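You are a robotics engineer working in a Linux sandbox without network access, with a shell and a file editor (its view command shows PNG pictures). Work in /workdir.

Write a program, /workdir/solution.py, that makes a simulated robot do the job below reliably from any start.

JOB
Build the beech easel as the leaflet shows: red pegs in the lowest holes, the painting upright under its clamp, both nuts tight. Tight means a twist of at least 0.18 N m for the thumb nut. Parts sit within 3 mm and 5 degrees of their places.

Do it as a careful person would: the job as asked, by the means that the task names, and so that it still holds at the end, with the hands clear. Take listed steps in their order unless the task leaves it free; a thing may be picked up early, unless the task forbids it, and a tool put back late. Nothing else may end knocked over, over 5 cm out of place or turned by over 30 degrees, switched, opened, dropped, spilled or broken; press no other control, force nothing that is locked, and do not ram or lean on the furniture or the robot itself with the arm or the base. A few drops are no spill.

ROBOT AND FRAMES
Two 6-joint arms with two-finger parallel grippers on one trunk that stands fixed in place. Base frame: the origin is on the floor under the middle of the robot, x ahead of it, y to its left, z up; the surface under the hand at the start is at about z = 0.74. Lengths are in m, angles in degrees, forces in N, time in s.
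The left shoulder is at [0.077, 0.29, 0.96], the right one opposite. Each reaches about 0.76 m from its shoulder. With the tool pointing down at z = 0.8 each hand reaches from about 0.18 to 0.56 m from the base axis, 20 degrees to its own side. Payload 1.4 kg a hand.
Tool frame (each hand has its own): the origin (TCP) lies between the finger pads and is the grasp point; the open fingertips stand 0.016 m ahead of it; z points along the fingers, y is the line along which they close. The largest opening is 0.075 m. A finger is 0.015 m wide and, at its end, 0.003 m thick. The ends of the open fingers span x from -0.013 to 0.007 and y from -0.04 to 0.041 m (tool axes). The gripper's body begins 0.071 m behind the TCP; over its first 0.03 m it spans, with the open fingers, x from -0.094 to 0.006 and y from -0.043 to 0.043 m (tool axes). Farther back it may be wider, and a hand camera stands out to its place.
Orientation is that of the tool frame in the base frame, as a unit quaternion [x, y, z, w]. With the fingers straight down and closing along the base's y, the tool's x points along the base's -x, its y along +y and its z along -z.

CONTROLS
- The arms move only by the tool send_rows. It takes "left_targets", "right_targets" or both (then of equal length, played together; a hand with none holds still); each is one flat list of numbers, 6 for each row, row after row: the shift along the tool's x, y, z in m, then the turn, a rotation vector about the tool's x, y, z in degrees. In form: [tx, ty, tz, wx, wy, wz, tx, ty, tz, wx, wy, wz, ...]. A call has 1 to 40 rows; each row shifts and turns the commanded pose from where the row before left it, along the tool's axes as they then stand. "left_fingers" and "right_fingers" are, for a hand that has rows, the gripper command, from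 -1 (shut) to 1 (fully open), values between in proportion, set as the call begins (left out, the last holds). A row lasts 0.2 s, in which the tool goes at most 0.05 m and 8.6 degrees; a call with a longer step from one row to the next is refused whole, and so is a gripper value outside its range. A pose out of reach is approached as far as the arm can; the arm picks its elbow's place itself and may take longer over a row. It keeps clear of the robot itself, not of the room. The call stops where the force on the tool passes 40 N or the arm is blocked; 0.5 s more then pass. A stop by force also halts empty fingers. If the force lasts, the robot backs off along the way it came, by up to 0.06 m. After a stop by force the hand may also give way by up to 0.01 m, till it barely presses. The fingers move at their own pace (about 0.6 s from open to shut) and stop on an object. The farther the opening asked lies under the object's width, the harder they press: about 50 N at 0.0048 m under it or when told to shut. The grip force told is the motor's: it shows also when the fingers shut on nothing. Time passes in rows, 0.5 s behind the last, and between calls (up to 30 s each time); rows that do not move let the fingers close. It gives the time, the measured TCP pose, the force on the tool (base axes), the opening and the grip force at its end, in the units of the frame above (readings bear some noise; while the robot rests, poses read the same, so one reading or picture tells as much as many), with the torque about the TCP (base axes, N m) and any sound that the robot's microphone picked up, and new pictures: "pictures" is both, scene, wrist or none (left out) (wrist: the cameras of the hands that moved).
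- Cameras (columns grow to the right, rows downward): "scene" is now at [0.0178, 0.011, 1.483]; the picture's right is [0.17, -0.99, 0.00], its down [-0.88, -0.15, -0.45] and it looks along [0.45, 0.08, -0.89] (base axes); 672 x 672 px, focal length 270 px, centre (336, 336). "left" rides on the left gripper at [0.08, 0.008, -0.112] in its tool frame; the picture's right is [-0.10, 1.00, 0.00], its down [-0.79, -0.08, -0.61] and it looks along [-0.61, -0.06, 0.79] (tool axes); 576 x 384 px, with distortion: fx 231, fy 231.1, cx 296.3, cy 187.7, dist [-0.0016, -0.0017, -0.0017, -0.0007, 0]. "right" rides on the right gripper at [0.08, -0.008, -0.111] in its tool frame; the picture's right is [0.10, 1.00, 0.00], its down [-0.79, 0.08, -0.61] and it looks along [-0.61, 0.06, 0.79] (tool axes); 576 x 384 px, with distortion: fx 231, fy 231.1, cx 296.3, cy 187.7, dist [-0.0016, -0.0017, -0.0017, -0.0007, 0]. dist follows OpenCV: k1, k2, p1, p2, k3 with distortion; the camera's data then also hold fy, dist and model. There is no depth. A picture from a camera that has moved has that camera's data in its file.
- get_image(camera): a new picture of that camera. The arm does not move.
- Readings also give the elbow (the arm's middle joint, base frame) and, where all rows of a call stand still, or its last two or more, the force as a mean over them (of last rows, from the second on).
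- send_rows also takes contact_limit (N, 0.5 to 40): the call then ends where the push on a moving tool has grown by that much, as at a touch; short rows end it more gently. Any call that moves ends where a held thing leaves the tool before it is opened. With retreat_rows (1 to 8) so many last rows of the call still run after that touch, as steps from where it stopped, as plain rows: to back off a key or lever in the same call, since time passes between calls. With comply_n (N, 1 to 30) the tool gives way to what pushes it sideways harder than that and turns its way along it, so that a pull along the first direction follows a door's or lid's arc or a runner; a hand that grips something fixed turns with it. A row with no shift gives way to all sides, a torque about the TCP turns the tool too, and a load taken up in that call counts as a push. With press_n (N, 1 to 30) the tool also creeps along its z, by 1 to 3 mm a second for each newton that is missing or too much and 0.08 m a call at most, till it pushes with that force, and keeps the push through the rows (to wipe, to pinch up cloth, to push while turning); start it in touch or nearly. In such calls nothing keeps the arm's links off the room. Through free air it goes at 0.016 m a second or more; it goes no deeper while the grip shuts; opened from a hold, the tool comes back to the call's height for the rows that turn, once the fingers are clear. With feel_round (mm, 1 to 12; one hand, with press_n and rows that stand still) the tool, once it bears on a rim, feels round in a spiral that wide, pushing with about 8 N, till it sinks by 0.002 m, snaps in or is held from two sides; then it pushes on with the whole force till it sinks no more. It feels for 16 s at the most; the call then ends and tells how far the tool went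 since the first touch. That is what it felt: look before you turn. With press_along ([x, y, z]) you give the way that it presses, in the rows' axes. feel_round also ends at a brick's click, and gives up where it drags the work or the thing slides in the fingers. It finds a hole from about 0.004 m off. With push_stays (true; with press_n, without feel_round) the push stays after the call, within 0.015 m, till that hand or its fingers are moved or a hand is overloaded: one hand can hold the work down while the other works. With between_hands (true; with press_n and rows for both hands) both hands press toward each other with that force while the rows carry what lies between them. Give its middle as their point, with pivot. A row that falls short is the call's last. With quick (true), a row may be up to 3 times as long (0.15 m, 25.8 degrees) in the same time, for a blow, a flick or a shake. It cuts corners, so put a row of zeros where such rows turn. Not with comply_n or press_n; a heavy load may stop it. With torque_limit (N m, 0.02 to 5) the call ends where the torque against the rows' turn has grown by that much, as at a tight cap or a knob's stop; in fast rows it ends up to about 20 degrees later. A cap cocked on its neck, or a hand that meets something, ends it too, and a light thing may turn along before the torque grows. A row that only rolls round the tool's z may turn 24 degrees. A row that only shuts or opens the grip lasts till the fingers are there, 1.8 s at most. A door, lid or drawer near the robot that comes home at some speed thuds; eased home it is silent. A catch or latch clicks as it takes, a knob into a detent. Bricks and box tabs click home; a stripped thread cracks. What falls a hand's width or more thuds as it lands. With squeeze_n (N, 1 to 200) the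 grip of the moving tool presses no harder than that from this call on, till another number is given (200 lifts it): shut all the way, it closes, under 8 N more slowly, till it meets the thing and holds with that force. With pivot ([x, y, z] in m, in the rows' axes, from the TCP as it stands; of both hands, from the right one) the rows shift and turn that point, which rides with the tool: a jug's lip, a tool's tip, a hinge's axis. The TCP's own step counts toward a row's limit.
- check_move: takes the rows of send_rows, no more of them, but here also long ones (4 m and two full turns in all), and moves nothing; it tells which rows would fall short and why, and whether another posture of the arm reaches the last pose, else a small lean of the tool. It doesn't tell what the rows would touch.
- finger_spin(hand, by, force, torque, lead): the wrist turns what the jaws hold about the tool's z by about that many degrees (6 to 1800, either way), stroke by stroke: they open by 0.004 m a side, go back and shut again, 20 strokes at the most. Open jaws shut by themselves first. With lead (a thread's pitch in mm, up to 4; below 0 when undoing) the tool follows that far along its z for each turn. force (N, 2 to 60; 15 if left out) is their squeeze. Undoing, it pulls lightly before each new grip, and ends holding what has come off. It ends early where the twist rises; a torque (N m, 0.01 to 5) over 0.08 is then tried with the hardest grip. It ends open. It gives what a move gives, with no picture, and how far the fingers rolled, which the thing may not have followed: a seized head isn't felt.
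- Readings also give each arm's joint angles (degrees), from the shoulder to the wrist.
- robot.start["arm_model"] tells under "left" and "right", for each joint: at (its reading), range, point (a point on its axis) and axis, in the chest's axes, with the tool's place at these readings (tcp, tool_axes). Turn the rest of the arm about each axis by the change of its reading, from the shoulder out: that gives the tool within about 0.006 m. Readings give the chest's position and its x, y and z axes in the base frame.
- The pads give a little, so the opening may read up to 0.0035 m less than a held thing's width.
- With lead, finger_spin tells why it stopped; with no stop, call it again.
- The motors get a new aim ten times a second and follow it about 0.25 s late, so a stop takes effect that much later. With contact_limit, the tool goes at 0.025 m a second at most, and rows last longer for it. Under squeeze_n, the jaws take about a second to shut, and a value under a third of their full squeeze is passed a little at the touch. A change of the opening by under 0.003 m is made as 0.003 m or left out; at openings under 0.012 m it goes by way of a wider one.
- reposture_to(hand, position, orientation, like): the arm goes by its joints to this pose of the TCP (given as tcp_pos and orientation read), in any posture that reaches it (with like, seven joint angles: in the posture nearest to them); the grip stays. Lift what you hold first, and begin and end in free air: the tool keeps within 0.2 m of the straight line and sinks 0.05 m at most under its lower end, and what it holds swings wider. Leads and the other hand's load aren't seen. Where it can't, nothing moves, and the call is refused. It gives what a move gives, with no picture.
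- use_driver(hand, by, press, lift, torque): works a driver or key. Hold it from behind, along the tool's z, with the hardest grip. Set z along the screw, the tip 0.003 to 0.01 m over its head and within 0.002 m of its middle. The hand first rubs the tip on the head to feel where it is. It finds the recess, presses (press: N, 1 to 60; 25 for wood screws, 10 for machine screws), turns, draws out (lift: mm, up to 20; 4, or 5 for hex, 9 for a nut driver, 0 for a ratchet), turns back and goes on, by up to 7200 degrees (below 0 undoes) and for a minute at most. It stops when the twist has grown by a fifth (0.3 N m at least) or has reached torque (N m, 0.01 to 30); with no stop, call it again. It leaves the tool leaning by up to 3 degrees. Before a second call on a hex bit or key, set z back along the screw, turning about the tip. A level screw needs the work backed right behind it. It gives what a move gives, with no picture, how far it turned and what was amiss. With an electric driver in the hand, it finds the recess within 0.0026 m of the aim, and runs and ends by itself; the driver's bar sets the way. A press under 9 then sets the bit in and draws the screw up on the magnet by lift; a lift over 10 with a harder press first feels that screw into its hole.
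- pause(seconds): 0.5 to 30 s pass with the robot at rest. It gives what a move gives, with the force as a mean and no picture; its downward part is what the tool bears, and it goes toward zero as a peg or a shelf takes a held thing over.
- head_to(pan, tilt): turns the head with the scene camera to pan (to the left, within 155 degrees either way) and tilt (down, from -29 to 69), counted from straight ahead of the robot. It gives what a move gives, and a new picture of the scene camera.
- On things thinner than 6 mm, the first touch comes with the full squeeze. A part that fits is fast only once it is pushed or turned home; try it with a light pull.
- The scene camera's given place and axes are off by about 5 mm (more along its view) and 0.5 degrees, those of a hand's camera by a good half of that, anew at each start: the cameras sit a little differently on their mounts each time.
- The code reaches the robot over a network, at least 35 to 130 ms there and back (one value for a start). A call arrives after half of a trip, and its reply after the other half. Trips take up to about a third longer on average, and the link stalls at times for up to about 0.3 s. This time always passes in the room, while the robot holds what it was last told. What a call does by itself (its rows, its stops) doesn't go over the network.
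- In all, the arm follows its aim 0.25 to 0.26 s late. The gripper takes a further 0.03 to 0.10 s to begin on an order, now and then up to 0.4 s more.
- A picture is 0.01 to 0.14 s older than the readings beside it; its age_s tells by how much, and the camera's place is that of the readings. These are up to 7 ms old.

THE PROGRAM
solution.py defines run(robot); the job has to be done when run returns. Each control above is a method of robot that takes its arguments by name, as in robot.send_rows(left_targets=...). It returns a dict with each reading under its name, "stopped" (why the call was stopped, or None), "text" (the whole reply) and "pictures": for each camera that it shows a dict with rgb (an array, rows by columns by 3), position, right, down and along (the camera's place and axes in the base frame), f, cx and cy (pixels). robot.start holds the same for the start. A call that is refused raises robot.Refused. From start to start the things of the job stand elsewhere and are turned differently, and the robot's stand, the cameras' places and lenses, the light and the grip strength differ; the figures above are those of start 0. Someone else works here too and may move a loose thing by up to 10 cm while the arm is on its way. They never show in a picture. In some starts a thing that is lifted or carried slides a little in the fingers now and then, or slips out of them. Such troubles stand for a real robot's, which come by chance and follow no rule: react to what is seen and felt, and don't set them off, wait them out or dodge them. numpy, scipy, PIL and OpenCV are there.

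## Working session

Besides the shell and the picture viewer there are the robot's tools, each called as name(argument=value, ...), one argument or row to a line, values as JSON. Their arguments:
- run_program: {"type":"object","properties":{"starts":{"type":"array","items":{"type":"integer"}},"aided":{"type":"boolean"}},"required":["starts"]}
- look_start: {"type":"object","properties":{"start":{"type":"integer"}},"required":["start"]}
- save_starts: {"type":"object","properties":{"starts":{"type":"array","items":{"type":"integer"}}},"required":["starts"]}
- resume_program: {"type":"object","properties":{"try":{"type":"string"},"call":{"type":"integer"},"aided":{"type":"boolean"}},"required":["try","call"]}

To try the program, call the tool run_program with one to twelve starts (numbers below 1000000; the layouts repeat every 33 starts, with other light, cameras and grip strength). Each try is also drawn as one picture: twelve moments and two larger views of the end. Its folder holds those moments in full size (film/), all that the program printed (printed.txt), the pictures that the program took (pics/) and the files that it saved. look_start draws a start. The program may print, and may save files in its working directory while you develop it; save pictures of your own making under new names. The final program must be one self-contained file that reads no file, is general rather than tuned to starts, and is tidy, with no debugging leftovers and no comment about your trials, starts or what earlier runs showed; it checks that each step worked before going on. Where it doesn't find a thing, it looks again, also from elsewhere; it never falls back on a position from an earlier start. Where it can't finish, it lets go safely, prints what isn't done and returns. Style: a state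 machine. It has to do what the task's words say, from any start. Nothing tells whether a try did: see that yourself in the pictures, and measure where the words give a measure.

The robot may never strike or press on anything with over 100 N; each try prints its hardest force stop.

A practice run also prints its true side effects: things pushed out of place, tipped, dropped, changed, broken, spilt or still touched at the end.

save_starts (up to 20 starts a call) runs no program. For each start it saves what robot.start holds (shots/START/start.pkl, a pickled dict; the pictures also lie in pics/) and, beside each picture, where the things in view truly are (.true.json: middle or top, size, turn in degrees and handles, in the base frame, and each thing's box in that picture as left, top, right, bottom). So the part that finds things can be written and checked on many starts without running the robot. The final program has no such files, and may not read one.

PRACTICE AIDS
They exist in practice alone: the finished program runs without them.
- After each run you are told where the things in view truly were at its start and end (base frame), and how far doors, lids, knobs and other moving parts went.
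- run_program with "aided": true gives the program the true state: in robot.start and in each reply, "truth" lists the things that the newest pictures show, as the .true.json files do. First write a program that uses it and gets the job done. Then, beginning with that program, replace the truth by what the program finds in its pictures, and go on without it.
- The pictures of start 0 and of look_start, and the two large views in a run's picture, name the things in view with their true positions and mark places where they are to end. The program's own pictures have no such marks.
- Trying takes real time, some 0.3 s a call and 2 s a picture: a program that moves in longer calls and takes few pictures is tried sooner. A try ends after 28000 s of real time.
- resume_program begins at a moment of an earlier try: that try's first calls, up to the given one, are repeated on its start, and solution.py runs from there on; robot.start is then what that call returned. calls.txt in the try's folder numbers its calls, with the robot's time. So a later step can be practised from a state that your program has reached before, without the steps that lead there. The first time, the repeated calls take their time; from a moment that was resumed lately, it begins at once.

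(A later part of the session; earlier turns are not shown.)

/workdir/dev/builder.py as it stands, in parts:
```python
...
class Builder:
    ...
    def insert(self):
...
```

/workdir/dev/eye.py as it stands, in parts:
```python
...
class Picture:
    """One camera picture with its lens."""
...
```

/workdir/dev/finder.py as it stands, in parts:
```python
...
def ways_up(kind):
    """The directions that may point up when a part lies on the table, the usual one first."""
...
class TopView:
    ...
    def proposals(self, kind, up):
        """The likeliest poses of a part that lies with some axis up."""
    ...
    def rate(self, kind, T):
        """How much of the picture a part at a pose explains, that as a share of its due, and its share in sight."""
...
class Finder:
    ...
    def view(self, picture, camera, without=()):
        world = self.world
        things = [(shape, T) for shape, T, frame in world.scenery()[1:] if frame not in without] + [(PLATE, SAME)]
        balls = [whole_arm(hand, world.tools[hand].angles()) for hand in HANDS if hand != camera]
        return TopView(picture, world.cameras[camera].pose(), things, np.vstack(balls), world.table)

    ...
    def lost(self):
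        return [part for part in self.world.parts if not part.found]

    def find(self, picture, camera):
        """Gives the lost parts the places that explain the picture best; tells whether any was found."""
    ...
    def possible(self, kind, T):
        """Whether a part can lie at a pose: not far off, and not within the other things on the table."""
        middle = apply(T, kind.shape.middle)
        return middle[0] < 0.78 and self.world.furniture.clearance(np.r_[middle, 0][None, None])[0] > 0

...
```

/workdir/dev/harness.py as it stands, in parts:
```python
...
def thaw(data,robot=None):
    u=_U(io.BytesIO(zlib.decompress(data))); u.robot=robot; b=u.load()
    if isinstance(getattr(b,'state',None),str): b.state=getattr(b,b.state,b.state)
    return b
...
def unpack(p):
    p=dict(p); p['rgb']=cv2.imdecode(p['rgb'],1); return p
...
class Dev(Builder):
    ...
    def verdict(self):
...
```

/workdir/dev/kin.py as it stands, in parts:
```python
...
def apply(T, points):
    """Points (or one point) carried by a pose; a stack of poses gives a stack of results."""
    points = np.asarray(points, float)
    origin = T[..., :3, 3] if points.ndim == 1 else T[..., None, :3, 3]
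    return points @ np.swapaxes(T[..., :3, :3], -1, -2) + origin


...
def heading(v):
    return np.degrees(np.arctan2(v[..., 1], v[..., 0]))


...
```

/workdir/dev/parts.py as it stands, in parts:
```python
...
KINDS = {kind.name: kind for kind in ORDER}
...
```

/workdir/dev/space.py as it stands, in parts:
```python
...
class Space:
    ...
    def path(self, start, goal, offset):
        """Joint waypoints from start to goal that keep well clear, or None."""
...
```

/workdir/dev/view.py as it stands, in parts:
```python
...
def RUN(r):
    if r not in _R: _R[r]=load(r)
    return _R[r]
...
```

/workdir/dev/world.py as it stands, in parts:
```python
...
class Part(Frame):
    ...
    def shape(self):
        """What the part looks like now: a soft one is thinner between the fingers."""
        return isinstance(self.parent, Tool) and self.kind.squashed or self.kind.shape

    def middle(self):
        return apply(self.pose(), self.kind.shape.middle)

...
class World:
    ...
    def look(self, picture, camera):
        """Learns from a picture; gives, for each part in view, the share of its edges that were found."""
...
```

```bash
cd /workdir; sed -n 603,690p runs/050_start69/out.txt | cut -c1-150; grep -n -A42 "^#[0-9]* [0-9]*s slide clamp" runs/050_start68/out.txt | tail -38 | cut -c1-150; grep -n -A14 "def painting\|'painting'" dev/parts.py | head -70; grep -n -B1 -A8 "clamp" dev/parts.py | head -60
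```

```text
#631 1678s insert painting right seat 0
   #632 r0 1.2 0 9.5 / 0 0 0  at 0.8 -0.1 10.9 / 1.3 2.1 -1.8  F 0 1 1
  look#633 pain:0.80 err [ 1.5 -0.2  0.3] sill [12.  5. -0.]
  eye2#634 pain:0.64 err [ 1.5 -0.2  0.4] sill [12.  5. -1.]
   #636 r0 1.2 0 9.5 / 0 0 0  at 0.9 0.2 11 / 1.2 1.9 -1.8  F 0 1 -0
   #637 r0 1.2 0 0 / 0 0 0  at -0.1 -3.5 0.3 / -0.3 0.2 -0  F -1 -0 -1
  look#638 pain:0.66 err [ 1.7 -0.2  0.2] sill [11.  5. -1.]
  eye2#639 pain:0.44 err [ 1.9 -0.8  1. ] sill [12.  6. -1.]
   #639 r0 SEEN h=1.6  at 0 -3.5 1 / -0.3 0.6 -0.4  F 0 1 -1
#639 1689s slide painting right seat 0
#639 1689s seat painting right seat 0
  look#640 pain:0.68 err [1.  0.  0.6] sill [12.  5. -1.]
  eye2#641 pain:0.48 err [ 1.2 -0.2  0.7] sill [12.  6. -0.]
   #641 r0 SEEN h=0.2  at -0.3 -2 0.1 / 0.6 -0 -0.2  F 2 2 4
#641 1693s release painting right seat 0
  look#644 ledg:0.22 pain:0.38 err [-1.   4.9  1.1] sill [12.  5. -0.]
#644 1699s check painting right seat 0
  eye2#645 pain:0.30 err [-1.   4.8  1.1] sill [12.  5. -1.]
#645 1699s choose 
#646 1710s approach clamp right seat 0
  look#649 clam:0.90 err [3.4 1.2 0.5] sill [12.  6. -1.]
  look#650 clam:0.93 err [3.4 1.2 0.5] sill [12.  6. -1.]
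#650 1721s take clamp right seat 0
  settle 3.2 2.0 1.1 [ 0.5 -0.3  0.2  0.1  0.9 -0. ]
  look#655 clam:0.79 err [2.8 2.1 1. ] sill [12.  6. -1.]
#655 1731s offer clamp right seat 0
  look#657 upri:0.14 pain:0.00 clam:0.80 err [ 0.4 -0.6  0.9] sill [12.  5. -1.]
#657 1743s look_on clamp right seat 0
  eye2#659 clam:0.53 err [ 1.3 -0.8  0.7] sill [12.  6. -0.]
#659 1756s align clamp right seat 0
  look#661 clam:0.78 err [ 0.8 -0.2  1.1] sill [12.  6. -0.]
  eye2#662 clam:0.51 err [ 1.  -0.2  1.5] sill [12.  6. -0.]
#662 1760s insert clamp right seat 0
   #663 r0 0 -0 78.7 / 0 0 0  at -0.4 0.9 79 / -1.6 0.5 -0.1  F -1 -1 -2
   #664 r0 0 -0 62.2 / 0 0 0  at -0.9 -1.5 59.4 / -2.5 0.9 -0.2  F -1 -1 -0
  look#665 clam:0.79 err [1.6 0.9 0.6] sill [10.  5. -0.]
  eye2#666 clam:0.53 err [ 0.9 -0.1  1.1] sill [12.  6. -0.]
   #666 r0 SEEN h=60.9  at -0.9 -0.4 60 / -2.6 0.9 -0.4  F -1 -1 -1
#666 1767s align clamp right seat 0
  look#668 clam:0.78 err [ 2.1  1.1 -0.8] sill [10.  4. -0.]
  eye2#669 clam:0.50 err [1.1 0.3 0.3] sill [12.  6. -0.]
#669 1771s insert clamp right seat 0
   #671 r0 0 -0 56.9 / 0 0 0  at -0.3 -0.6 57.1 / -0.3 -0.5 -0.1  F -0 0 -0
   #672 r0 0 -0 45.4 / 0 0 0  at -0.4 -0.3 42.6 / -0.3 -0.5 0.1  F 0 0 -1
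  look#673 clam:0.81 err [-0.3  1.1 -0.2] sill [11.  5. -0.]
  eye2#674 clam:0.53 err [ 0.4  0.8 -0.1] sill [11.  6. -0.]
   #674 r0 SEEN h=42.6  at -0.8 -0.3 42 / -0.6 -0.6 0.3  F 1 -0 -0
#674 1780s slide clamp right seat 0
   #676 r0 -0 -0 42.5 / 0 0 0  at -0.2 0.4 41.8 / -0.1 -0.3 0.2  F 1 1 -0
  look#677 clam:0.83 err [1.4 0.9 0.4] sill [10.  5. -0.]
  eye2#678 clam:0.55 err [ 0.7  0.3 -0. ] sill [11.  6. -0.]
   #678 r0 SEEN h=30.3  at -0.7 -0.5 30.3 / -0.2 0 0.3  F 1 0 -1
#678 1787s slide clamp right seat 0
   #678 r0 -0 -0 30.3 / 0 0 0  at -0.7 -0.5 30.3 / -0.2 0 0.3  F 1 0 -1
  look#679 upri:0.32 clam:0.79 err [1.6 1.4 0.3] sill [10.  4. -0.]
  eye2#680 clam:0.61 err [0.9 0.4 0.3] sill [11.  6. -0.]
   #680 r0 SEEN h=16.1  at -0.2 -0.3 15.5 / -0.8 0.6 -0.3  F -0 0 -1
#680 1791s slide clamp right seat 0
#680 1791s seat clamp right seat 0
  look#681 upri:0.37 clam:0.76 err [ 0.8  2.  -0.6] sill [ 9.  3. -0.]
  eye2#682 clam:0.58 err [0.7 0.8 0.6] sill [11.  5. -0.]
   #682 r0 SEEN h=2.5  at -0.7 -0.4 2.2 / 0 -0.4 -0.1  F 1 1 1
  look#683 clam:0.82 err [ 1.3  2.  -1.4] sill [ 9.  4. -0.]
  eye2#684 clam:0.59 err [1.  1.2 0.3] sill [11.  5. -0.]
   #684 r0 SEEN h=-0.8  at 0 0.5 -0.9 / -0.2 0.1 -0.3  F 1 0 2
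#684 1799s release clamp right seat 0
  look#687 upri:0.15 pain:0.04 clam:0.80 err [-0.1  1.   0.1] sill [11.  5. -0.]
#687 1806s check clamp right seat 0
  eye2#688 clam:0.61 err [0. 1. 0.] sill [11.  5. -0.]
#688 1806s choose 
#688 1806s tend clamp right seat 0
  look#694 upri:0.18 pain:0.29 err [1.3 1.4 3.2] sill [11.  5. -0.]
#695 1839s poke painting right seat 0
  look#696 upri:0.26 upri:0.37 pain:0.38 err [1.4 1.6 3.2] sill [11.  5. -0.]
   poke #697 tip [  0.9 -10.2   0.5] out 5.6  F [ 1.  1. -0.]
  look#699 upri:0.32 upri:0.20 pain:0.37 clam:0.26 err [ 1.   0.8 -0.5] sill [12.  5. -0.]
   poke #699 tip [-1.1 -1.5  1.4] out 0.0  F [-0.  0. -0.]
  look#701 upri:0.20 upri:0.30 pain:0.37 err [0.9 1.  0.4] sill [11.  4. -0.]
#701 1858s choose 
#703 1874s approach head rail left seat None
  look#705 head:0.93 err [-10.   -0.4   0.1] sill [11.  4. -0.]
  look#706 head:0.90 err [-10.   -0.4   0.1] sill [11.  4. -0.]
#706 1883s take head rail left seat None
  settle 3.3 4.5 1.5 1.0 [-0.6 -0.4  0.1  0.   0.7 -0.1]
  look#712 head:0.87 err [-10.1   0.2   0.3] sill [11.  4. -0.]
#712 1893s lay head rail left seat None
  look#714 head:0.87 err [-1.8 -1.7 -0.3] sill [12.  4. -0.]
#715 1907s release head rail left seat None
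686-#736 1987s release clamp right seat 0
687-  look#739 upri:0.07 clam:0.81 err [ 1.1  0.5 -0.1] sill [ 8.  6. -0.]
688-#739 1994s check clamp right seat 0
689-  eye2#740 clam:0.63 err [0.7 0.5 0.2] sill [ 9.  7. -0.]
690-#740 1994s choose 
691-#740 1994s tend clamp right seat 0
692-  look#745 pain:0.27 err [ 0.4 -1.3  2.6] sill [ 9.  7. -0.]
693-#746 2021s poke painting right seat 0
694-  look#747 upri:0.34 pain:0.24 err [ 0.3 -1.3  2.6] sill [ 9.  7. -0.]
695-   poke #748 tip [  1.8 -10.6   1.5] out 6.3  F [1. 1. 0.]
696-  look#750 upri:0.22 pain:0.31 err [ 1.3 -0.5 -0.2] sill [ 9.  8. -0.]
697-   poke #750 tip [-0.5 -1.2 -0.3] out 0.0  F [ 1. -1.  0.]
698-  look#752 upri:0.30 pain:0.35 err [1.2 1.7 0.7] sill [ 9.  8. -0.]
699-#752 2040s choose 
700-#753 2050s approach head rail left seat None
701-  look#755 head:0.98 err [-5.4 -3.4  0.1] sill [ 9.  8. -0.]
702-  look#756 head:0.95 err [-5.5 -3.5  0.1] sill [ 9.  8. -0.]
703-#756 2060s take head rail left seat None
704-  settle 7.4 2.4 1.2 [ 0.5  0.1  0.7 -0.1  0.8 -0. ]
705-  look#761 head:0.93 err [-6.7 -6.7 -0.3] sill [ 9.  8. -0.]
706-#761 2069s lay head rail left seat None
707-  look#763 clam:0.16 head:0.88 err [-2.1 -3.3 -1.5] sill [ 9.  8. -0.]
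708-#764 2083s release head rail left seat None
709-  look#767 clam:0.31 head:0.96 err [-3.  -2.3  0.1] sill [ 9.  8. -0.]
710-#767 2087s choose 
711-#769 2100s approach head rail right seat 0
712-  look#772 head:0.98 err [-2.6 -3.4  0.1] sill [ 9.  8. -0.]
713-  look#773 head:0.95 err [-2.4 -4.   0.1] sill [ 9.  7. -0.]
714-#773 2116s take head rail right seat 0
715-  settle 6.2 2.5 1.2 [ 0.1  0.2  0.6  0.   1.  -0. ]
716-  look#778 head:0.91 err [-0.5 -2.   0.9] sill [ 9.  7. -0.]
717-#778 2125s offer head rail right seat 0
718-  look#779 head:0.85 err [ 0.8 -0.7 -0.6] sill [ 9.  7. -0.]
719-#779 2134s look_on head rail right seat 0
720-  eye2#781 head:0.45 err [ 1.4 -0.5 -1.2] sill [ 8.  7. -0.]
721-#781 2148s align head rail right seat 0
722-  look#783 upri:0.37 head:0.85 err [ 0.7 -0.1 -0.9] sill [ 8.  7. -0.]
723-  eye2#784 head:0.57 err [ 0.7 -0.1 -0.9] sill [ 8.  7. -0.]
56:def painting_shape(half):
57-    shape = Shape('canvas').block([(-70, 70, -half, half, 0, 100)])
58-    for band, low, high in (('meadow', 0.2, 26), ('trees', 26, 68), ('sky', 68, 99.8)):
59-        shape.solid(corners((-69.8, 69.8, -half - 0.05, -half + 0.1, low, high)), band)
60-    return shape
61-
62-
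63-def make_kinds():
64-    half_turn, any_turn = rz(np.array([0, 180])), rz(np.arange(0, 360, 15))
65-    sill = Shape('beech').block([(-100, 100, -14, 14, 0, 28)], pair(12.6, -14, 14, 13.9, 28))
66-    foot = Shape('beech').block([(-12, 12, -83, 83, 0, 28)], [
67-        (-12, 12, -69.85, -52.65, 15.8, 28), (-12, 12, 38.7, 67.9, 0, 14.3), (-6.3, 6.3, 7.55, 26.45, 5, 28)])
68-    rail = Shape('beech').block([(-85, 85, -8, 8, 0, 28), (-26, 26, -54, -8, 0, 11.8)], pair(12.6, -8, 8, 0, 12.3))
69-    rail.rod((0, -31, 11.8), (0, -31, 20), 20, 'brass').disc((0, -31, 20), UP, 17.7, 'unknown')
70-    upright = Shape('beech').block([(-6, 6, -9, 9, -21, 0)])
--
111:        Kind('painting', painting_shape(8), [(-70, 70, -8, 8, 0, 100)], [(-70, 70, -8, 8, 83, 100)],
112-             [place(0, POSTS_Y - 21.8, 73.8)], 7, squeeze=20, give=1.2, mouths=posts, taker='ledge',
113-             front=(0, -6.5, 70), play=(1.5, 1.2, 1.0, 0.3, 0.8), squashed=painting_shape(6.25).done()),
114-        Kind('clamp', clamp, [(-74, 74, -38, 18, 0, 22)], [(-74, 74, -38, 18, 4, 22)],
115-             [place(0, POSTS_Y, 167.5)], 76.2, mouths=posts, taker='upright', play=(0.8, 0.8, 1.5, 0.5, 0.4)),
116-        Kind('head rail', head, [(-80, 80, -12, 12, 0, 12)], [(-80, 80, -12, 12, 0, 12)],
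117-             [place(0, POSTS_Y, 228.2)], 21.8, half_turn, mouths=posts, taker='upright', play=(1.0, 1.0, 0.3, 0.2, 0.7)),
118-        Kind('nut', nut, [(-14, 14, -14, 14, 0, 19)], [(-14, 14, -7, 7, 3, 19)], both(POSTS_Y, 240.2), 9.8, any_turn,
119-             round=True, taker='upright', play=(0.8, 0.8, 0.5, 0.5, 0)),
120-        Kind('cup', cup, [(-16, 16, -16, 16, 0, 34)], [(-16, 16, -7, 7, 12, 34)], [place(0, -145.55, 15.3)], 8.2,
121-             any_turn, squeeze=12, round=True, taker='dipper rail', play=(1.5, 1.2, 0.5, 0.5, 0))]
122-
123-
124-ORDER = make_kinds()
125-KINDS = {kind.name: kind for kind in ORDER}
79-    ledge = Shape('beech').block(ledge_bulk, pair(9.8, -12.6, 12.6, 0, 16))
80:    clamp = Shape('walnut').block([(-74, 74, -38, 18, 6.3, 22), (-74, 74, -38, -32.5, 0, 6.3),
81-                                   (-30, 30, 0, 18, 0, 6.3)], pair(9.8, -12.6, 12.6, 6.3, 22))
82-    head = Shape('beech').block([(-80, 80, -12, 12, 0, 12)])
83-    for x in (-SPAN, SPAN):
84-        head.disc((x, 0, 12), UP, 3.55).disc((x, 0, 0), -UP, 3.55)
85-    nut = Shape('black').rod((0, 0, 6.4), (0, 0, 19), 13.7).rod((0, 0, 0), (0, 0, 6.4), 7.1, rims=(0,))
86-    cup = Shape('steel').rod((0, 0, 0), (0, 0, 33.9), 16, 'mirror', rims=()).disc((0, 0, 33.9), UP, 15.6, 'steel')
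87-
88-    posts = [(-SPAN, 0, 0), (SPAN, 0, 0)]
--
113-             front=(0, -6.5, 70), play=(1.5, 1.2, 1.0, 0.3, 0.8), squashed=painting_shape(6.25).done()),
114:        Kind('clamp', clamp, [(-74, 74, -38, 18, 0, 22)], [(-74, 74, -38, 18, 4, 22)],
115-             [place(0, POSTS_Y, 167.5)], 76.2, mouths=posts, taker='upright', play=(0.8, 0.8, 1.5, 0.5, 0.4)),
116-        Kind('head rail', head, [(-80, 80, -12, 12, 0, 12)], [(-80, 80, -12, 12, 0, 12)],
117-             [place(0, POSTS_Y, 228.2)], 21.8, half_turn, mouths=posts, taker='upright', play=(1.0, 1.0, 0.3, 0.2, 0.7)),
118-        Kind('nut', nut, [(-14, 14, -14, 14, 0, 19)], [(-14, 14, -7, 7, 3, 19)], both(POSTS_Y, 240.2), 9.8, any_turn,
119-             round=True, taker='upright', play=(0.8, 0.8, 0.5, 0.5, 0)),
120-        Kind('cup', cup, [(-16, 16, -16, 16, 0, 34)], [(-16, 16, -7, 7, 12, 34)], [place(0, -145.55, 15.3)], 8.2,
121-             any_turn, squeeze=12, round=True, taker='dipper rail', play=(1.5, 1.2, 0.5, 0.5, 0))]
122-
```

```bash
cd /workdir/dev; sed -n 1,275p finder.py; python3 -c "
from PIL import Image
a=Image.open('/workdir/runs/050_start60/pics/006_scene.png').crop((230,200,430,400)).resize((800,800),Image.LANCZOS); a.save('/tmp/a.png')"
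```

```text
# ---------------------------------------------------------------- finding things on the table
# A surface's looks are its red, green and blue as shares of the table's, on top faces and on sides.

LOOKS_OF = {'table': [(1, 1, 1), (1, 1, 1)], 'unknown': [(1.5, 0.9, 0.65), (1.5, 1.1, 1.0)],
            'beech': [(2.05, 1.05, 0.63), (1.1, 0.58, 0.35)], 'walnut': [(1.3, 0.62, 0.47), (0.6, 0.31, 0.25)],
            'red': [(1.7, 0.52, 0.42), (1.3, 0.42, 0.34)], 'black': [(0.58, 0.42, 0.41), (0.3, 0.26, 0.26)],
            'hole': [(0.6, 0.3, 0.15), (0.6, 0.3, 0.15)], 'brass': [(1.4, 0.7, 0.28), (1.2, 0.6, 0.25)],
            'steel': [(1.15, 0.89, 0.88), (0.68, 0.68, 0.68)], 'mirror': [(1.15, 0.89, 0.88), (0.68, 0.68, 0.68)],
            'canvas': [(2.3, 1.66, 1.52), (1.65, 1.24, 1.12)],
            'meadow': [(0.9, 0.8, 0.45), (0.7, 0.62, 0.36)], 'trees': [(1.8, 1.45, 1.35), (1.4, 1.13, 1.05)],
            'sky': [(2.3, 1.75, 1.7), (1.8, 1.38, 1.33)]}
MARGIN = 14
TO_TINT = np.float32([[0.25, 0.5, 0.25], [1.0, 0, -1.0], [1.2, -2.4, 1.2]]).T
TINTS = (np.float32([LOOKS_OF[name] for name in SURFACES]) - 1) @ TO_TINT


def ways_up(kind):
    """The directions that may point up when a part lies on the table, the usual one first."""
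    if kind.round:
        return [(0, 0, 1), (0, 1, 0), (0, 0, -1), (0, 0.956, 0.29), (0, 0.69, 0.72)][:5 if kind.name == 'nut' else 2]
    size = kind.shape.hi - kind.shape.lo
    axes = [tuple(np.eye(3)[k] * s + 0.0) for k in (2, 0, 1) for s in (1, -1) if size[k] < 0.105]
    kept = [upward_axis(kind.rest)]
    for up in axes:
        if (np.abs(kind.spins[:, :3, :3] @ up - np.array(kept)[:, None]).max(-1) > 0.01).all():
            kept.append(up)
    return kept


@functools.cache
def probes_of(name, up):
    """Points on the top faces of a lying part, their surfaces, and points on the table around it."""
    kind, T = KINDS[name], resting(KINDS[name], up)
    line = np.arange(-kind.shape.radius - 0.008, kind.shape.radius + 0.008, MM)
    floor = np.stack(np.broadcast_arrays(line[:, None], line, TABLE_Z), -1)
    eye = np.array([0, 0, 20.0])
    distance, _, surface, owner = cast([(kind.shape, T)], eye, unit(floor.reshape(-1, 3) - eye))
    inside = (owner == 0).reshape(floor.shape[:2]).astype(np.uint8)
    within, beyond = [cv2.distanceTransform(mask, cv2.DIST_L2, 5).ravel() for mask in (inside, 1 - inside)]
    random = np.random.default_rng(0)
    top, around = [random.permutation(np.nonzero(mask)[0])[:count]
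                   for mask, count in ((within > 2, 64), (np.abs(beyond - 5) < 1, 40))]
    points = floor.reshape(-1, 3).copy()
    points[top, 2] = eye[2] - distance[top]
    return points[top], surface[top], points[around]


def distance_to(mask):
    return cv2.distanceTransform(np.uint8(mask == 0), cv2.DIST_L2, 5) * CELL


def hull_of(mask):
    filled = np.zeros(mask.shape, np.uint8)
    return (cv2.fillConvexPoly(filled, cv2.convexHull(cv2.findNonZero(np.uint8(mask))), 1) if mask.any() else filled) > 0


class TopView:
    """A picture laid flat on the table's plane; what known things hide is left out."""

    def __init__(self, picture, camera, things, balls, table):
        self.eye = eye = camera[:3, 3]
        self.rays = unit(MAP - eye)
        seen = apply(inv(camera), MAP)
        pixels = picture.project(seen)
        self.in_view = picture.inside(pixels) & (seen[..., 2] > 0.3 * norm(seen))
        hidden = np.zeros(MAP.shape[:2], np.uint8)
        for shape, T in things:
            window, _, _, covered = self.render(shape, T)
            hidden[window] |= covered
        for ball in balls[balls[:, 2] < eye[2] - 0.1]:
            radius = (ball[3] + 0.02) * (eye[2] - TABLE_Z) / (eye[2] - ball[2]) / CELL
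            cv2.circle(hidden, tuple(int(v) for v in self.cells(ball[:3])[::-1]), int(radius), 1, -1)
        self.visible = self.in_view & (cv2.dilate(hidden, np.ones((3, 3))) == 0)
        rgb = picture.sample(pixels) + picture.dark
        hue = np.log(rgb[..., :1] / rgb[..., 1:]).sum(-1)
        known = self.visible & (table > 0.01)
        usual = np.percentile(hue[known], 35) if known.any() else 0.0
        self.bare = self.visible & (np.abs(hue - usual) < 0.25)
        rgb = rgb / self.shade(rgb.mean(-1))[..., None]
        weighted = cv2.resize(np.dstack([rgb, np.ones_like(hue)]) * self.bare[..., None], None, None, 0.125, 0.125, cv2.INTER_AREA)
        weighted = cv2.resize(cv2.GaussianBlur(weighted, (0, 0), 3) + 0.01 * weighted.mean((0, 1)) + 1e-9, hue.shape[::-1])
        self.tint = cv2.GaussianBlur((rgb * weighted[..., 3:] / weighted[..., :3] - 1) @ TO_TINT, (0, 0), 0.8)
        self.visible &= (distance_to(hull_of(distance_to(~self.bare) > 0.015)) < 0.015) | (table > 0.01)
        self.padded = np.pad(np.dstack([self.tint, np.ones_like(hue)]) * self.visible[..., None], [(MARGIN, MARGIN)] * 2 + [(0, 0)])
        self.focal, self.likeness = picture.f[0], {}
        self.near_table = self.visible & (distance_to(distance_to(self.bare) > 0.1) > 0.1)

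    def shade(self, brightness):
        """The share of the light that the robot's body leaves to the bare table just before it."""
        bare = self.bare & (np.abs(MAP[..., 1]) < 0.41)
        lit, shade = bare & (np.abs(MAP[..., 0] - 0.27) < 0.03), np.ones(bare.shape, np.float32)
        for row in np.nonzero((MAP[:, 0, 0] < 0.24) & (bare.sum(1) > 25) & (lit.sum() > 300))[0]:
            share = np.median(brightness[row, bare[row]]) / np.median(brightness[lit])
            shade[row, bare[row]] = np.interp(share, (0.25, 0.7, 0.85), (0.25, 0.7, 1))
        return shade

    def cells(self, points):
        """Where points appear on the map."""
        scale = (self.eye[2] - TABLE_Z) / np.maximum(self.eye[2] - points[..., 2:], 0.01)
        return (self.eye[:2] + (points[..., :2] - self.eye[:2]) * scale - MAP[0, 0, :2]) / CELL

    def render(self, shape, T):
        """The window of the map around a thing, and in it: its surfaces, its sides, and its outline filled."""
        cells = self.cells(apply(T, corners(np.c_[shape.lo, shape.hi].ravel())))
        low, high = [np.clip(v, 0, MAP.shape[:2]).astype(int) for v in (cells.min(0) - 4, cells.max(0) + 5)]
        window = slice(low[0], high[0]), slice(low[1], high[1])
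        rays = self.rays[window]
        _, normal, surface, owner = cast([(shape, T)], self.eye, rays.reshape(-1, 3))
        return window, *[a.reshape(rays.shape[:2]) for a in (surface, normal[:, 2] < 0.7, owner == 0)]

    def like(self, surface):
        """How much each cell looks like the top of a surface; where it is hidden, nothing speaks for or against."""
        if surface not in self.likeness:
            least = [0.3, 0.1, 0.1] if TINTS[surface, 0].any() else [0.5, 0.25, 0.25]
            width = np.maximum(0.4 * norm(TINTS[surface, 0]), np.float32(least))
            like = np.exp(-0.5 * np.square((self.tint - TINTS[surface, 0]) / width).sum(-1))
            self.likeness[surface] = np.where(self.visible, like, np.float32(0.35))
        return self.likeness[surface]

    def score(self, probes, places, count=None):
        """A quick rating of places (x, y, turn in rad) by the first so many probes."""
        def lookup(surface, points):
            cos, sin = np.cos(places[:, 2:]), np.sin(places[:, 2:])
            x, y, z = np.float32(points.T)
            scale = np.float32((self.eye[2] - TABLE_Z) / (self.eye[2] - z) / CELL)
            eye, origin = np.float32(self.eye), np.float32((self.eye - MAP[0, 0]) / CELL)
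            return cv2.remap(self.like(surface), (places[:, 1:2] - eye[1] + sin * x + cos * y) * scale + origin[1],
                             (places[:, :1] - eye[0] + cos * x - sin * y) * scale + origin[0], cv2.INTER_LINEAR)

        top, surfaces, around = [p[:count] for p in probes]
        raised = around + UP * (probes[0][:, 2].max() - TABLE_Z)
        inside = sum(lookup(s, top[surfaces == s]).sum(1) for s in np.unique(surfaces)) / len(top)
        return inside * (0.4 + 0.6 * np.maximum(*[lookup(SURFACE_ID['table'], p) for p in (around, raised)]).mean(1))

    def proposals(self, kind, up):
        """The likeliest poses of a part that lies with some axis up."""
        probes = top, surfaces, _ = probes_of(kind.name, up)
        surface, size = np.bincount(surfaces).argmax(), norm(top[:, :2]).max()
        turns = np.zeros(1) if kind.round and abs(up[2]) == 1 else steps(0, 2 * math.pi, 0.005 / size)[1:]
        cells = MAP[::2, ::2][((self.like(surface) > 0.3) & self.near_table)[::2, ::2]]
        random = np.random.default_rng(0)
        cells, places = random.permutation(cells)[:4000], []
        for anchor in top[surfaces == surface][:2]:
            spot = self.eye + (cells - self.eye) * (self.eye[2] - anchor[2]) / (self.eye[2] - TABLE_Z)
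            middle = spot[:, None, :2] - apply(rz(np.degrees(turns)), anchor)[:, :2]
            places.append(np.dstack([middle, np.broadcast_to(turns, middle.shape[:2])]).reshape(-1, 3))
        places = np.float32(np.vstack(places))
        for count, kept in ((6, 20000), (None, 3000)) if len(places) else ():
            scores = np.concatenate([self.score(probes, some, count) for some in np.array_split(places, len(places) // 20000 + 1)])
            places = places[np.argsort(-scores)[:kept]]
        poses = []
        while len(places) and len(poses) < 20:
            best = places[0]
            places = places[(norm(places[:, :2] - best[:2]) > max(0.6 * size, 0.02)) | (np.abs(np.cos(places[:, 2] - best[2])) < 0.8)]
            for width in (0.003, 0.0015, 0.0007):
                tried = np.float32(np.vstack([best, best + random.normal(0, width, (80, 3)) * [1, 1, (len(turns) > 1) / size]]))
                best = tried[self.score(probes, tried).argmax()]
            for turn in (0, 180)[:len(turns)]:
                poses.append(self.centred(kind, shift(*best[:2]) @ rz(math.degrees(best[2]) + turn) @ resting(kind, up)))
        return poses

    def paint(self, kind, T):
        """The window around a part, its outline filled, and the tints that it should give there."""
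        window, surface, side, covered = self.render(kind.shape, T)
        tints = TINTS[surface, side.astype(int)] * covered[..., None]
        blur = math.hypot(0.8, 0.5 * norm(T[:3, 3] - self.eye) / self.focal / CELL)
        return window, covered, cv2.GaussianBlur(tints, (0, 0), blur) if covered.any() else tints

    def centred(self, kind, T):
        """The pose shifted on the table to where the part explains most."""
        window, covered, wanted = self.paint(kind, T)
        if not covered.any():
            return T
        wide = tuple(slice(w.start, w.stop + 2 * MARGIN) for w in window)
        gain = cv2.matchTemplate(self.padded[wide], np.dstack([2 * wanted, -0.7 * np.square(wanted).sum(-1)]), cv2.TM_CCORR)
        gain = cv2.resize(gain, None, None, 5, 5, cv2.INTER_CUBIC)
        move = ((np.array(np.unravel_index(gain.argmax(), gain.shape)) - 2) / 5 - MARGIN) * CELL
        return shift(*move * (self.eye[2] - T[2, 3] - 0.01) / (self.eye[2] - TABLE_Z)) @ T

    def rate(self, kind, T):
        """How much of the picture a part at a pose explains, that as a share of its due, and its share in sight."""
        window, covered, wanted = self.paint(kind, T)
        visible = self.visible[window]
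        if (covered & visible).sum() < 10:
            return 0.0, 0.0, 0.0
        near = visible & (cv2.dilate(np.uint8(covered), np.ones((3, 3))) > 0)
        weight = [0.35 if kind.shape.surface == 'steel' else 1, 1, 1]
        tint, wanted = self.tint[window][near] * weight, wanted[near] * weight
        rest = np.square(tint - wanted).sum()
        return np.square(tint).sum() - rest, 1 - rest / np.square(wanted).sum(), visible[covered].mean()

    def turned_round(self, kind, T):
        """Whether a part explains the picture better when it lies in the same place the other way round."""
        turned = about(apply(T, kind.shape.middle), rz(180)) @ T
        if gap(turned, T @ kind.spins)[1].min() < 10:
            return False
        turned = self.centred(kind, turned)
        return self.cover(kind, turned)[self.cover(kind, T)].mean() > 0.6 and self.rate(kind, turned)[0] > 1.02 * self.rate(kind, T)[0]

    def cover(self, kind, T):
        window, _, _, covered = self.render(kind.shape, T)
        mask = np.zeros(MAP.shape[:2], bool)
        mask[window] = covered
        return mask


class Finder:
    """Finds the parts, the table's free top and the other things on it."""
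    LIKELY = {'beech': 0.84, 'walnut': 0.8, 'red': 0.7, 'black': 0.86, 'canvas': 0.7, 'steel': 0.5}

    def __init__(self, world):
        self.world = world

    def view(self, picture, camera, without=()):
        world = self.world
        things = [(shape, T) for shape, T, frame in world.scenery()[1:] if frame not in without] + [(PLATE, SAME)]
        balls = [whole_arm(hand, world.tools[hand].angles()) for hand in HANDS if hand != camera]
        return TopView(picture, world.cameras[camera].pose(), things, np.vstack(balls), world.table)

    def check(self, picture, camera, parts, strict=False):
        """Counts as lost those of some loose parts whose places are in sight and do not show them."""
        view = self.view(picture, camera, parts)
        for part in parts:
            gain, quality, in_sight = view.rate(part.kind, part.pose())
            if in_sight > 0.5 and unit(view.eye - part.middle())[2] > 0.55:
                least = self.LIKELY[part.kind.shape.surface] - (0.05 if strict else 0.35)
                part.found = gain > 0 and quality > least or self.world.support.get(part, 0) > 0.65
                part.found &= not (strict and view.turned_round(part.kind, part.pose()))

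    def review(self, picture, camera, part):
        """Decides from close by which way up a round part has come to lie."""
        world, kind, middle, options = self.world, part.kind, part.middle(), []
        eye = world.cameras[camera].pose()[:3, 3]
        for up in ways_up(kind):
            for turn in np.arange(0, 360, 360 if abs(up[2]) == 1 else 30):
                T = rz(turn) @ resting(kind, up)
                spot = eye + (middle - eye) * (eye[2] - apply(T, kind.shape.middle)[2]) / (eye[2] - middle[2])
                part.lay(shift(*spot[:2]) @ T, on_table(3, 10 * (abs(up[2]) < 1)))
                fit = world.fit(picture, camera, [part])
                options.append((fit.support[part] + 0.05 * (up[2] == 1), part.nominal, part.spread, fit))
        rating, T, doubt, fit = max(options, key=lambda option: option[0])
        part.lay(T, doubt)
        fit.accept()
        part.found, part.upset = rating > 0.3, rating < 0.6

    def lost(self):
        return [part for part in self.world.parts if not part.found]

    def find(self, picture, camera):
        """Gives the lost parts the places that explain the picture best; tells whether any was found."""
        lost, view, options = self.lost(), self.view(picture, camera), []
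        for kind in dict.fromkeys(part.kind for part in lost):
            upset = any(part.upset for part in lost if part.kind is kind)
            for k, up in enumerate(ways_up(kind)[:None if upset else 1]):
                for T in view.proposals(kind, up):
                    gain, quality, in_sight = view.rate(kind, T)
                    if quality > self.LIKELY[kind.shape.surface] and in_sight > 0.55 and self.possible(kind, T):
                        options.append((gain * quality ** 4 * (1 - 0.05 * (k > 0)), quality, kind, T))
        taken = np.zeros(MAP.shape[:2], bool)
        for _, quality, kind, T in sorted(options, key=lambda option: -option[0]):
            part, cover = next(part for part in lost if part.kind is kind), view.cover(kind, T)
            if taken[cover].mean() < 0.3 and not part.found:
                taken |= cover
                part.lay(T, on_table(2.5, 0 if kind.round and abs(T[2, 2]) > 0.9 else 0.15 / kind.shape.radius))
                part.shy = camera != 'scene'
                part.quality = quality
        return taken.any()

    def possible(self, kind, T):
        """Whether a part can lie at a pose: not far off, and not within the other things on the table."""
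        middle = apply(T, kind.shape.middle)
        return middle[0] < 0.78 and self.world.furniture.clearance(np.r_[middle, 0][None, None])[0] > 0
```

View /tmp/a.png

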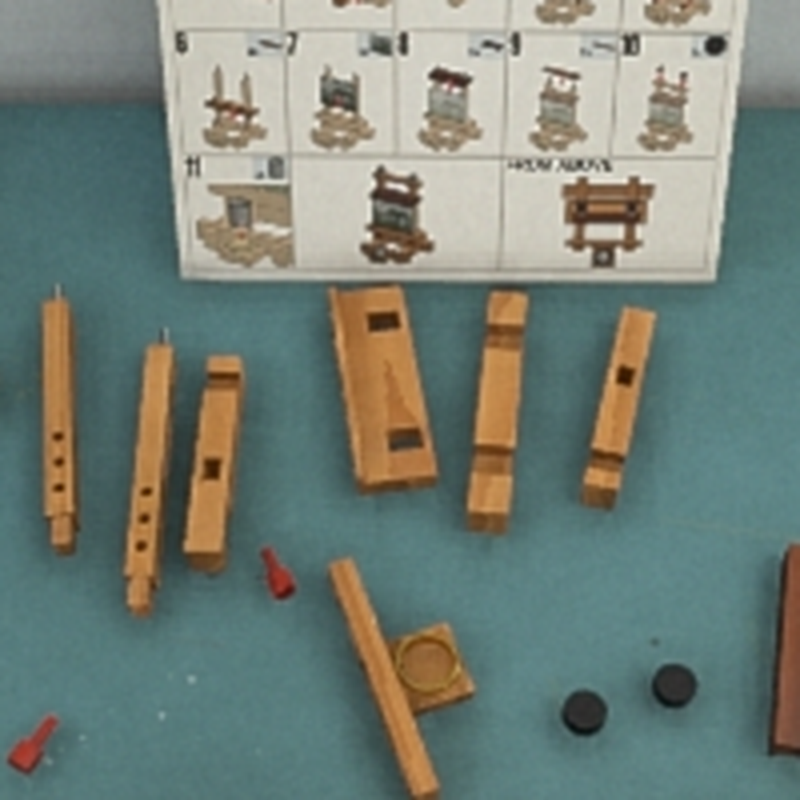

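```bash
cd /workdir/dev; sed -n 275,306p finder.py; cat > /tmp/t29.py <<'E'
import sys; sys.path.insert(0,'/workdir/dev')
from view import *
Ls=RUN('050_start60')['looks']
K=KINDS['ledge']
for L in [L for L in Ls if L[1]=='scene'][:2]+Ls[1:4]:
    b=thaw(L[2]); w=b.world; pic=Picture(unpack(L[3]))
    if L is Ls[0]:
        w.look(pic,'scene'); v=b.finder.view(pic,'scene')
        for T in v.proposals(K,ways_up(K)[0])[:6]: print('first',apply(T,K.shape.middle).round(3),round(heading(T[:3,0])),np.round(v.rate(K,T),2))
        while b.finder.lost() and b.finder.find(pic,'scene'): w.look(pic,'scene')
    v=b.finder.view(pic,L[1])
    for T in v.proposals(K,ways_up(K)[0])[:3]: print(L[0],L[1],apply(T,K.shape.middle).round(3),round(heading(T[:3,0])),np.round(v.rate(K,T),2),b.finder.possible(K,T))
    print([(p.kind.name,p.middle()[:2].round(2).tolist()) for p in w.parts if p.found and p.kind.shape.surface=='beech'], len(w.furniture.boxes))
E
python3 /tmp/t29.py; grep -n "HOME" -A3 routes.py; grep -n "painting" -B2 -A12 routes.py | head -70; sed -n 74,79p parts.py
```

```text
    def map_table(self, picture):
        """Takes the table's bare top as free room, and what else stands on it as obstacles."""
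        world = self.world
        view = self.view(picture, 'scene', world.parts)
        free = view.bare.copy()
        for part in world.parts:
            if part.found:
                free |= cv2.dilate(view.cover(part.kind, part.pose()).astype(np.uint8), np.ones((5, 5))) > 0
        free = cv2.morphologyEx(free.astype(np.uint8), cv2.MORPH_OPEN, np.ones((3, 3)))
        labels = cv2.connectedComponents(free)[1]
        free = (labels == np.bincount(labels[world.table > 0], minlength=2)[1:].argmax() + 1).astype(np.uint8)
        free = cv2.morphologyEx(free, cv2.MORPH_CLOSE, np.ones((7, 7)))
        world.table = distance_to(free == 0) - distance_to(free)
        others = cv2.morphologyEx(((free == 0) & hull_of(free) & view.visible).astype(np.uint8), cv2.MORPH_OPEN, np.ones((9, 9)))
        if self.lost():
            _, labels, sizes, _ = cv2.connectedComponentsWithStats(others)
            others &= sizes[labels, cv2.CC_STAT_AREA] > 0.02 / CELL ** 2
        world.furniture = Obstacles()
        for column in range(0, MAP.shape[1], 20):
            rows = np.nonzero(others[:, column:column + 20].any(1))[0]
            if len(rows):
                self.add_obstacle(view, free[:, column:column + 20].all(1), rows[0], column)

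    def add_obstacle(self, view, free, row, column):
        """A stepped block from where a thing stands, as high as the strip of the table that it hides allows."""
        (near, right, _), behind = MAP[row, column], np.nonzero(free[row:])[0]
        depth = behind[0] * CELL if len(behind) else 0.4
        height = min((view.eye[2] - TABLE_Z) * depth / (near + depth - view.eye[0]), 0.28)
        boxes = [[(near + k * 0.035, near + min(depth, 0.25)), (right, right + 20 * CELL), (0, min(0.095 * (k + 1), height))]
                 for k in range(math.ceil(height / 0.095))]
        self.world.furniture.add(shift(z=TABLE_Z), np.array(boxes))
first [0.629 0.033 0.751] 23 [3129.54    0.78    1.  ]
first [0.629 0.03  0.751] -157 [3086.12    0.78    1.  ]
first [0.393 0.012 0.751] -162 [258.24   0.62   1.  ]
first [0.393 0.01  0.751] 18 [-127.58    0.52    1.  ]
first [0.607 0.028 0.751] 22 [2532.97    0.7     1.  ]
first [0.607 0.025 0.751] -158 [2488.86    0.7     1.  ]
  find scene sill:0.95 foot:0.94 foot:LOST dipp:0.97 upri:0.96 upri:LOST peg:0.97 peg:LOST ledg:LOST pain:0.87 clam:0.97 head:0.99 nut:0.98 nut:LOST cup:0.86
  find scene foot:0.97@[ 0.605 -0.143] up[0 0 1] upri:0.94@[0.557 0.193] up[ 0 -1  0] peg:0.97@[0.468 0.101] up[0 0 1] ledg:LOST nut:0.98@[ 0.361 -0.102] up[0 0 1]
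  find scene ledg:LOST
5 scene [0.628 0.033 0.751] 23 [3074.54    0.78    1.  ] True
5 scene [0.627 0.031 0.751] -157 [3041.09    0.79    1.  ] True
5 scene [0.606 0.029 0.751] 22 [2497.     0.7    1. ] True
[('sill', [0.6, -0.05]), ('foot', [0.56, 0.15]), ('foot', [0.6, -0.14]), ('dipper rail', [0.39, 0.0]), ('upright', [0.6, 0.27]), ('upright', [0.56, 0.19]), ('head rail', [0.42, 0.39])] 0
6 left [0.558 0.178 0.751] -136 [825.22   0.56   0.45] True
6 left [0.546 0.188 0.751] 44 [866.27   0.56   0.48] True
6 left [0.546 0.195 0.751] -173 [2022.49    0.82    0.55] True
[('sill', [0.6, -0.05]), ('foot', [0.56, 0.15]), ('foot', [0.6, -0.14]), ('dipper rail', [0.39, 0.0]), ('upright', [0.6, 0.27]), ('upright', [0.56, 0.19]), ('head rail', [0.42, 0.39])] 32
8 right [ 0.651 -0.155  0.751] -178 [64.33  0.58  0.31] True
8 right [ 0.651 -0.153  0.751] 2 [58.29  0.59  0.3 ] True
8 right [ 0.591 -0.145  0.751] -13 [428.25   0.81   0.33] True
[('sill', [0.6, -0.05]), ('foot', [0.56, 0.15]), ('foot', [0.6, -0.14]), ('dipper rail', [0.39, 0.01]), ('upright', [0.6, 0.27]), ('upright', [0.56, 0.19]), ('head rail', [0.42, 0.39])] 32
10 left [0.632 0.038 0.751] -171 [4601.88    0.98    0.98] False
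10 left [0.631 0.039 0.751] 9 [4336.8     0.91    0.98] False
10 left [0.61  0.035 0.751] 21 [2877.61    0.69    0.98] False
[('sill', [0.6, -0.05]), ('foot', [0.56, 0.15]), ('foot', [0.6, -0.14]), ('dipper rail', [0.39, 0.01]), ('upright', [0.6, 0.27]), ('upright', [0.56, 0.19]), ('head rail', [0.42, 0.39])] 32
80:HOME = {'painting': Step((1.2, 5, 0), 2 * X), 'clamp': Step((0, -1.5, 0))}
81-
82-
83-def straight_route(kind):
84:    way, rim, aside = kind.way_in, kind.entry / MM, HOME.get(kind.name, Step(NIL)).offset * X
85-    ledges = [(rim, 14), (rim - 21.8, 9)] if kind.name in ('ledge', 'clamp') else [(rim, min(rim, 8))]
86-    return [Stage(kind.mouth / MM, [Step(aside - way * (top + 2.5), tries=4, fine=kind.name == 'painting'),
87-                                    Step(aside - way * (top - depth), tries=1)], top - 0.55 * depth) for top, depth in ledges]
78-
79-
80:HOME = {'painting': Step((1.2, 5, 0), 2 * X), 'clamp': Step((0, -1.5, 0))}
81-
82-
83-def straight_route(kind):
84-    way, rim, aside = kind.way_in, kind.entry / MM, HOME.get(kind.name, Step(NIL)).offset * X
85-    ledges = [(rim, 14), (rim - 21.8, 9)] if kind.name in ('ledge', 'clamp') else [(rim, min(rim, 8))]
86:    return [Stage(kind.mouth / MM, [Step(aside - way * (top + 2.5), tries=4, fine=kind.name == 'painting'),
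87-                                    Step(aside - way * (top - depth), tries=1)], top - 0.55 * depth) for top, depth in ledges]
88-
89-
90-@functools.cache
91-def routes_of(name, seat):
92-    """The routes into a seat, each a list of stages."""
93-    signs = list(itertools.product((1, -1), repeat=2))
94-    if name == 'foot':
95-        return [foot_route(side) for side in (1, -1)]
96-    if name == 'dipper rail':
97-        return [rail_route(side) for side in (1, -1)]
98-    if name == 'upright':
        upright.disc((0, 12 * s, z), (0, s, 0), 4.1)
    peg = Shape('red').hull([(8.66 * math.cos(t), y, 8.66 * math.sin(t))
                             for t in (np.arange(8) + 0.5) * math.pi / 4 for y in (-16, 0)])
    peg.rod((0, 0, 0), (0, 22, 0), 3.7, rims=(1,))
    ledge_bulk = [(-90, 90, -38, 18, 0, 16), (-90, 90, -38, -32.3, 16, 23)]
    ledge = Shape('beech').block(ledge_bulk, pair(9.8, -12.6, 12.6, 0, 16))
```

```bash
cd /workdir/dev; cat > /tmp/t30.py <<'E'
import sys; sys.path.insert(0,'/workdir/dev')
from view import *
import harness
for s in sys.argv[1:]:
    r='050_start'+s; R=RUN(r); last=None; out=[]
    st={k[0]:k[1] for k in R['marks']}
    for L in R['looks']:
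        if not L[4]: continue
        v=verdict(L[4]) if 'verdict' in globals() else None
        if v is None: print([n for n in globals() if 'verd' in n.lower() or 'truth' in n.lower()]); break
        t=' | '.join(x.strip() for x in v.split('|') if x.strip()[:4] in ('pain','clam'))
        if t and t!=last: out.append('%d %s'%(L[0],t)); last=t
    print(s,'; '.join(out))
E
cat t_hist.py | head -30; python3 t_hist.py pain,clam 050_start68 050_start69 050_start59 050_start64 | cut -c1-1500
```

```text
import sys; sys.path.insert(0,'/workdir/dev')
from view import *; from view import _R
def rel(T,ref):
    S=[t for t in T if t['name']=='easel sill']
    if not S: return {}
    yaw=S[0]['yaw']; yaw+=180*(math.cos(math.radians(yaw-ref))<0)
    E=at(np.array(S[0]['centre'])*[1,1,0]+UP*TABLE_Z)@rz(yaw); out={}
    for t in T:
        k=KINDS.get(NAME.get(t['name']))
        if k is None or k.name=='sill': continue
        ds=[(apply(inv(E),t['centre'])-apply(s,k.shape.middle))*1000 for s in k.seats]; i=int(np.argmin(norm(np.array(ds))))
        if norm(ds[i])<30: out[k.name[:4]+str(i)]=(ds[i],t.get('tilt',0),t['yaw']-yaw)
    out['E']=(E[:3,3]*1000,0,yaw)
    return out
if __name__=='__main__':
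  for r in sys.argv[2:]:
    R=RUN(r); marks=list(R['marks']); print('==',r); b=thaw(R['marks'][marks[-1]]); ref=heading(b.world.sill.pose()[:3,0]); print('site',b.planner.site[:2,3],heading(b.planner.site[:3,0]))
    state={}; L=[l for l in R['log'] if l[3].get('truth')]; i=0
    for n,name in marks:
        while i<len(L) and L[i][0]<=n: state.update(rel(L[i][3]['truth'],ref)); i+=1
        if name in ('choose','report') and any(k.startswith(sys.argv[1].split(',')[0]) for k in state):
            print(n,' '.join('%s:%s%s'%(k,','.join('%.0f'%x for x in v[0]),' t%d'%v[1] if 1<v[1]<40 else ' y%d'%v[2] if k=='E' else '') for k,v in sorted(state.items()) if k.startswith(tuple(sys.argv[1].split(',')))))
    del _R[r]
from view import _R
== 050_start68
site [ 0.498 -0.237] -50.00000000000001
701 pain0:-3,-5,-1 t3
740 clam0:-1,-2,1 t3 pain0:-2,-5,-3 t3
752 clam0:-2,0,4 t3 pain0:-2,-3,-1
767 clam0:-2,0,4 t3 pain0:-2,-3,-1
802 clam0:-0,0,4 t3 pain0:-2,-4,-1 t2
815 clam0:-0,0,4 t3 pain0:-2,-4,-1 t2
823 clam0:1,-0,4 t3 pain0:-1,-4,-1 t2
1034 clam0:-1,-2,4 t2 pain0:-1,-4,-1 t2
1046 clam0:-2,0,4 t3 pain0:-2,-3,-1 t2
1062 clam0:-0,1,4 t3 pain0:-1,-3,-1 t2
1075 clam0:-1,0,4 t3 pain0:-2,-3,-1 t2
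1283 clam0:-0,0,4 t3 pain0:0,-3,-1 t2
1296 clam0:1,0,4 t3 pain0:0,-3,-1 t2
1306 clam0:-0,0,4 t3 pain0:-0,-3,-1 t2
1337 clam0:-0,0,4 t3 pain0:-1,-3,-1 t2
1341 clam0:-0,0,4 t3 pain0:-1,-3,-1 t2
== 050_start69
site [ 0.453 -0.172] -40.00000000000002
645 pain0:-1,-4,-1 t2
688 clam0:-0,-4,-0 t2 pain0:-1,-7,-4 t4
701 clam0:-1,0,4 t3 pain0:-1,-3,-1
718 clam0:-1,0,4 t3 pain0:-1,-3,-1
745 clam0:-1,0,4 t3 pain0:-1,-3,-1 t2
758 clam0:-2,0,4 t3 pain0:-1,-4,-1 t2
766 clam0:-1,0,4 t3 pain0:-1,-3,-1 t2
959 clam0:-2,-0,4 t3 pain0:-4,-5,-1 t2
972 clam0:-2,1,4 t3 pain0:-4,-3,-1 t2
983 clam0:0,1,4 t3 pain0:-2,-3,-1
1200 clam0:1,-2,4 t3 pain0:-4,-6,-1 t3
1212 clam0:-0,0,4 t3 pain0:-4,-4,-1 t2
1222 clam0:1,1,4 t4 pain0:-4,-3,-1 t2
1250 clam0:0,0,4 t3 pain0:-4,-4,-1 t3
1254 clam0:0,0,4 t3 pain0:-4,-4,-1 t3
== 050_start59
site [ 0.453 -0.172] -40.00000000000002
581 pain0:-0,-3,-1 t3
599 pain0:-0,-3,-1 t3
632 clam0:-1,0,-0 t3 pain0:-0,-3,-3 t2
645 clam0:-1,0,-0 t2 pain0:0,1,-1
658 clam0:-1,0,-0 t2 pain0:0,1,-1
685 clam0:-1,0,-0 t3 pain0:0,1,-1
698 clam0:-1,-1,-0 t3 pain0:-0,0,-1
706 clam0:-1,1,-0 t3 pain0:-0,0,-1
854 clam0:-1,-1,-0 t2 pain0:-0,-2,-1
865 clam0:-1,0,-0 t3 pain0:-0,-0,-1
874 clam0:1,-0,-0 t3 pain0:1,-0,-1
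1049 clam0:1,-2,-0 t2 pain0:1,-3,-1 t2
1060 clam0:1,1,-0 t3 pain0:1,-0,-1
1070 clam0:2,1,-0 t3 pain0:2,-0,-1
1110 clam0:0,0,-0 t3 pain0:1,-2,-1
1114 clam0:0,0,-0 t3 pain0:1,-2,-1
== 050_start64
site [ 0.453 -0.172] -40.00000000000002
557 pain0:-2,-3,-1 t2
597 clam0:-1,-3,2 t2 pain0:-2,-6,-3 t4
610 clam0:0,0,-0 t3 pain0:-2,1,-1
626 clam0:0,0,-0 t3 pain0:-2,1,-1
652 clam0:0,0,-0 t3 pain0:-2,1,-1
664 clam0:0,1,-0 t3 pain0:-2,1,-1
672 clam0:0,0,-0 t3 pain0:-1,1,-1
826 clam0:0,0,-0 pain0:-2,0,-1
841 clam0:-1,1,-0 pain0:-3,1,-1
850 clam0:1,0,-0 t2 pain0:-1,1,-1
867 clam0:0,0,-0 t2 pain0:-1,0,-1
1095 clam0:0,0,-0 pain0:-1,0,-1
1109 clam0:1,1,-0 pain0:-0,1,-1
1120 clam0:-1,1,-0 pain0:-3,1,-1
1135 clam0:-1,1,-0 pain0:-2,2,-1
1163 clam0:-1,1,-0 pain0:-2,2,-1
1167 clam0:-1,1,-0 pain0:-2,2,-1
```

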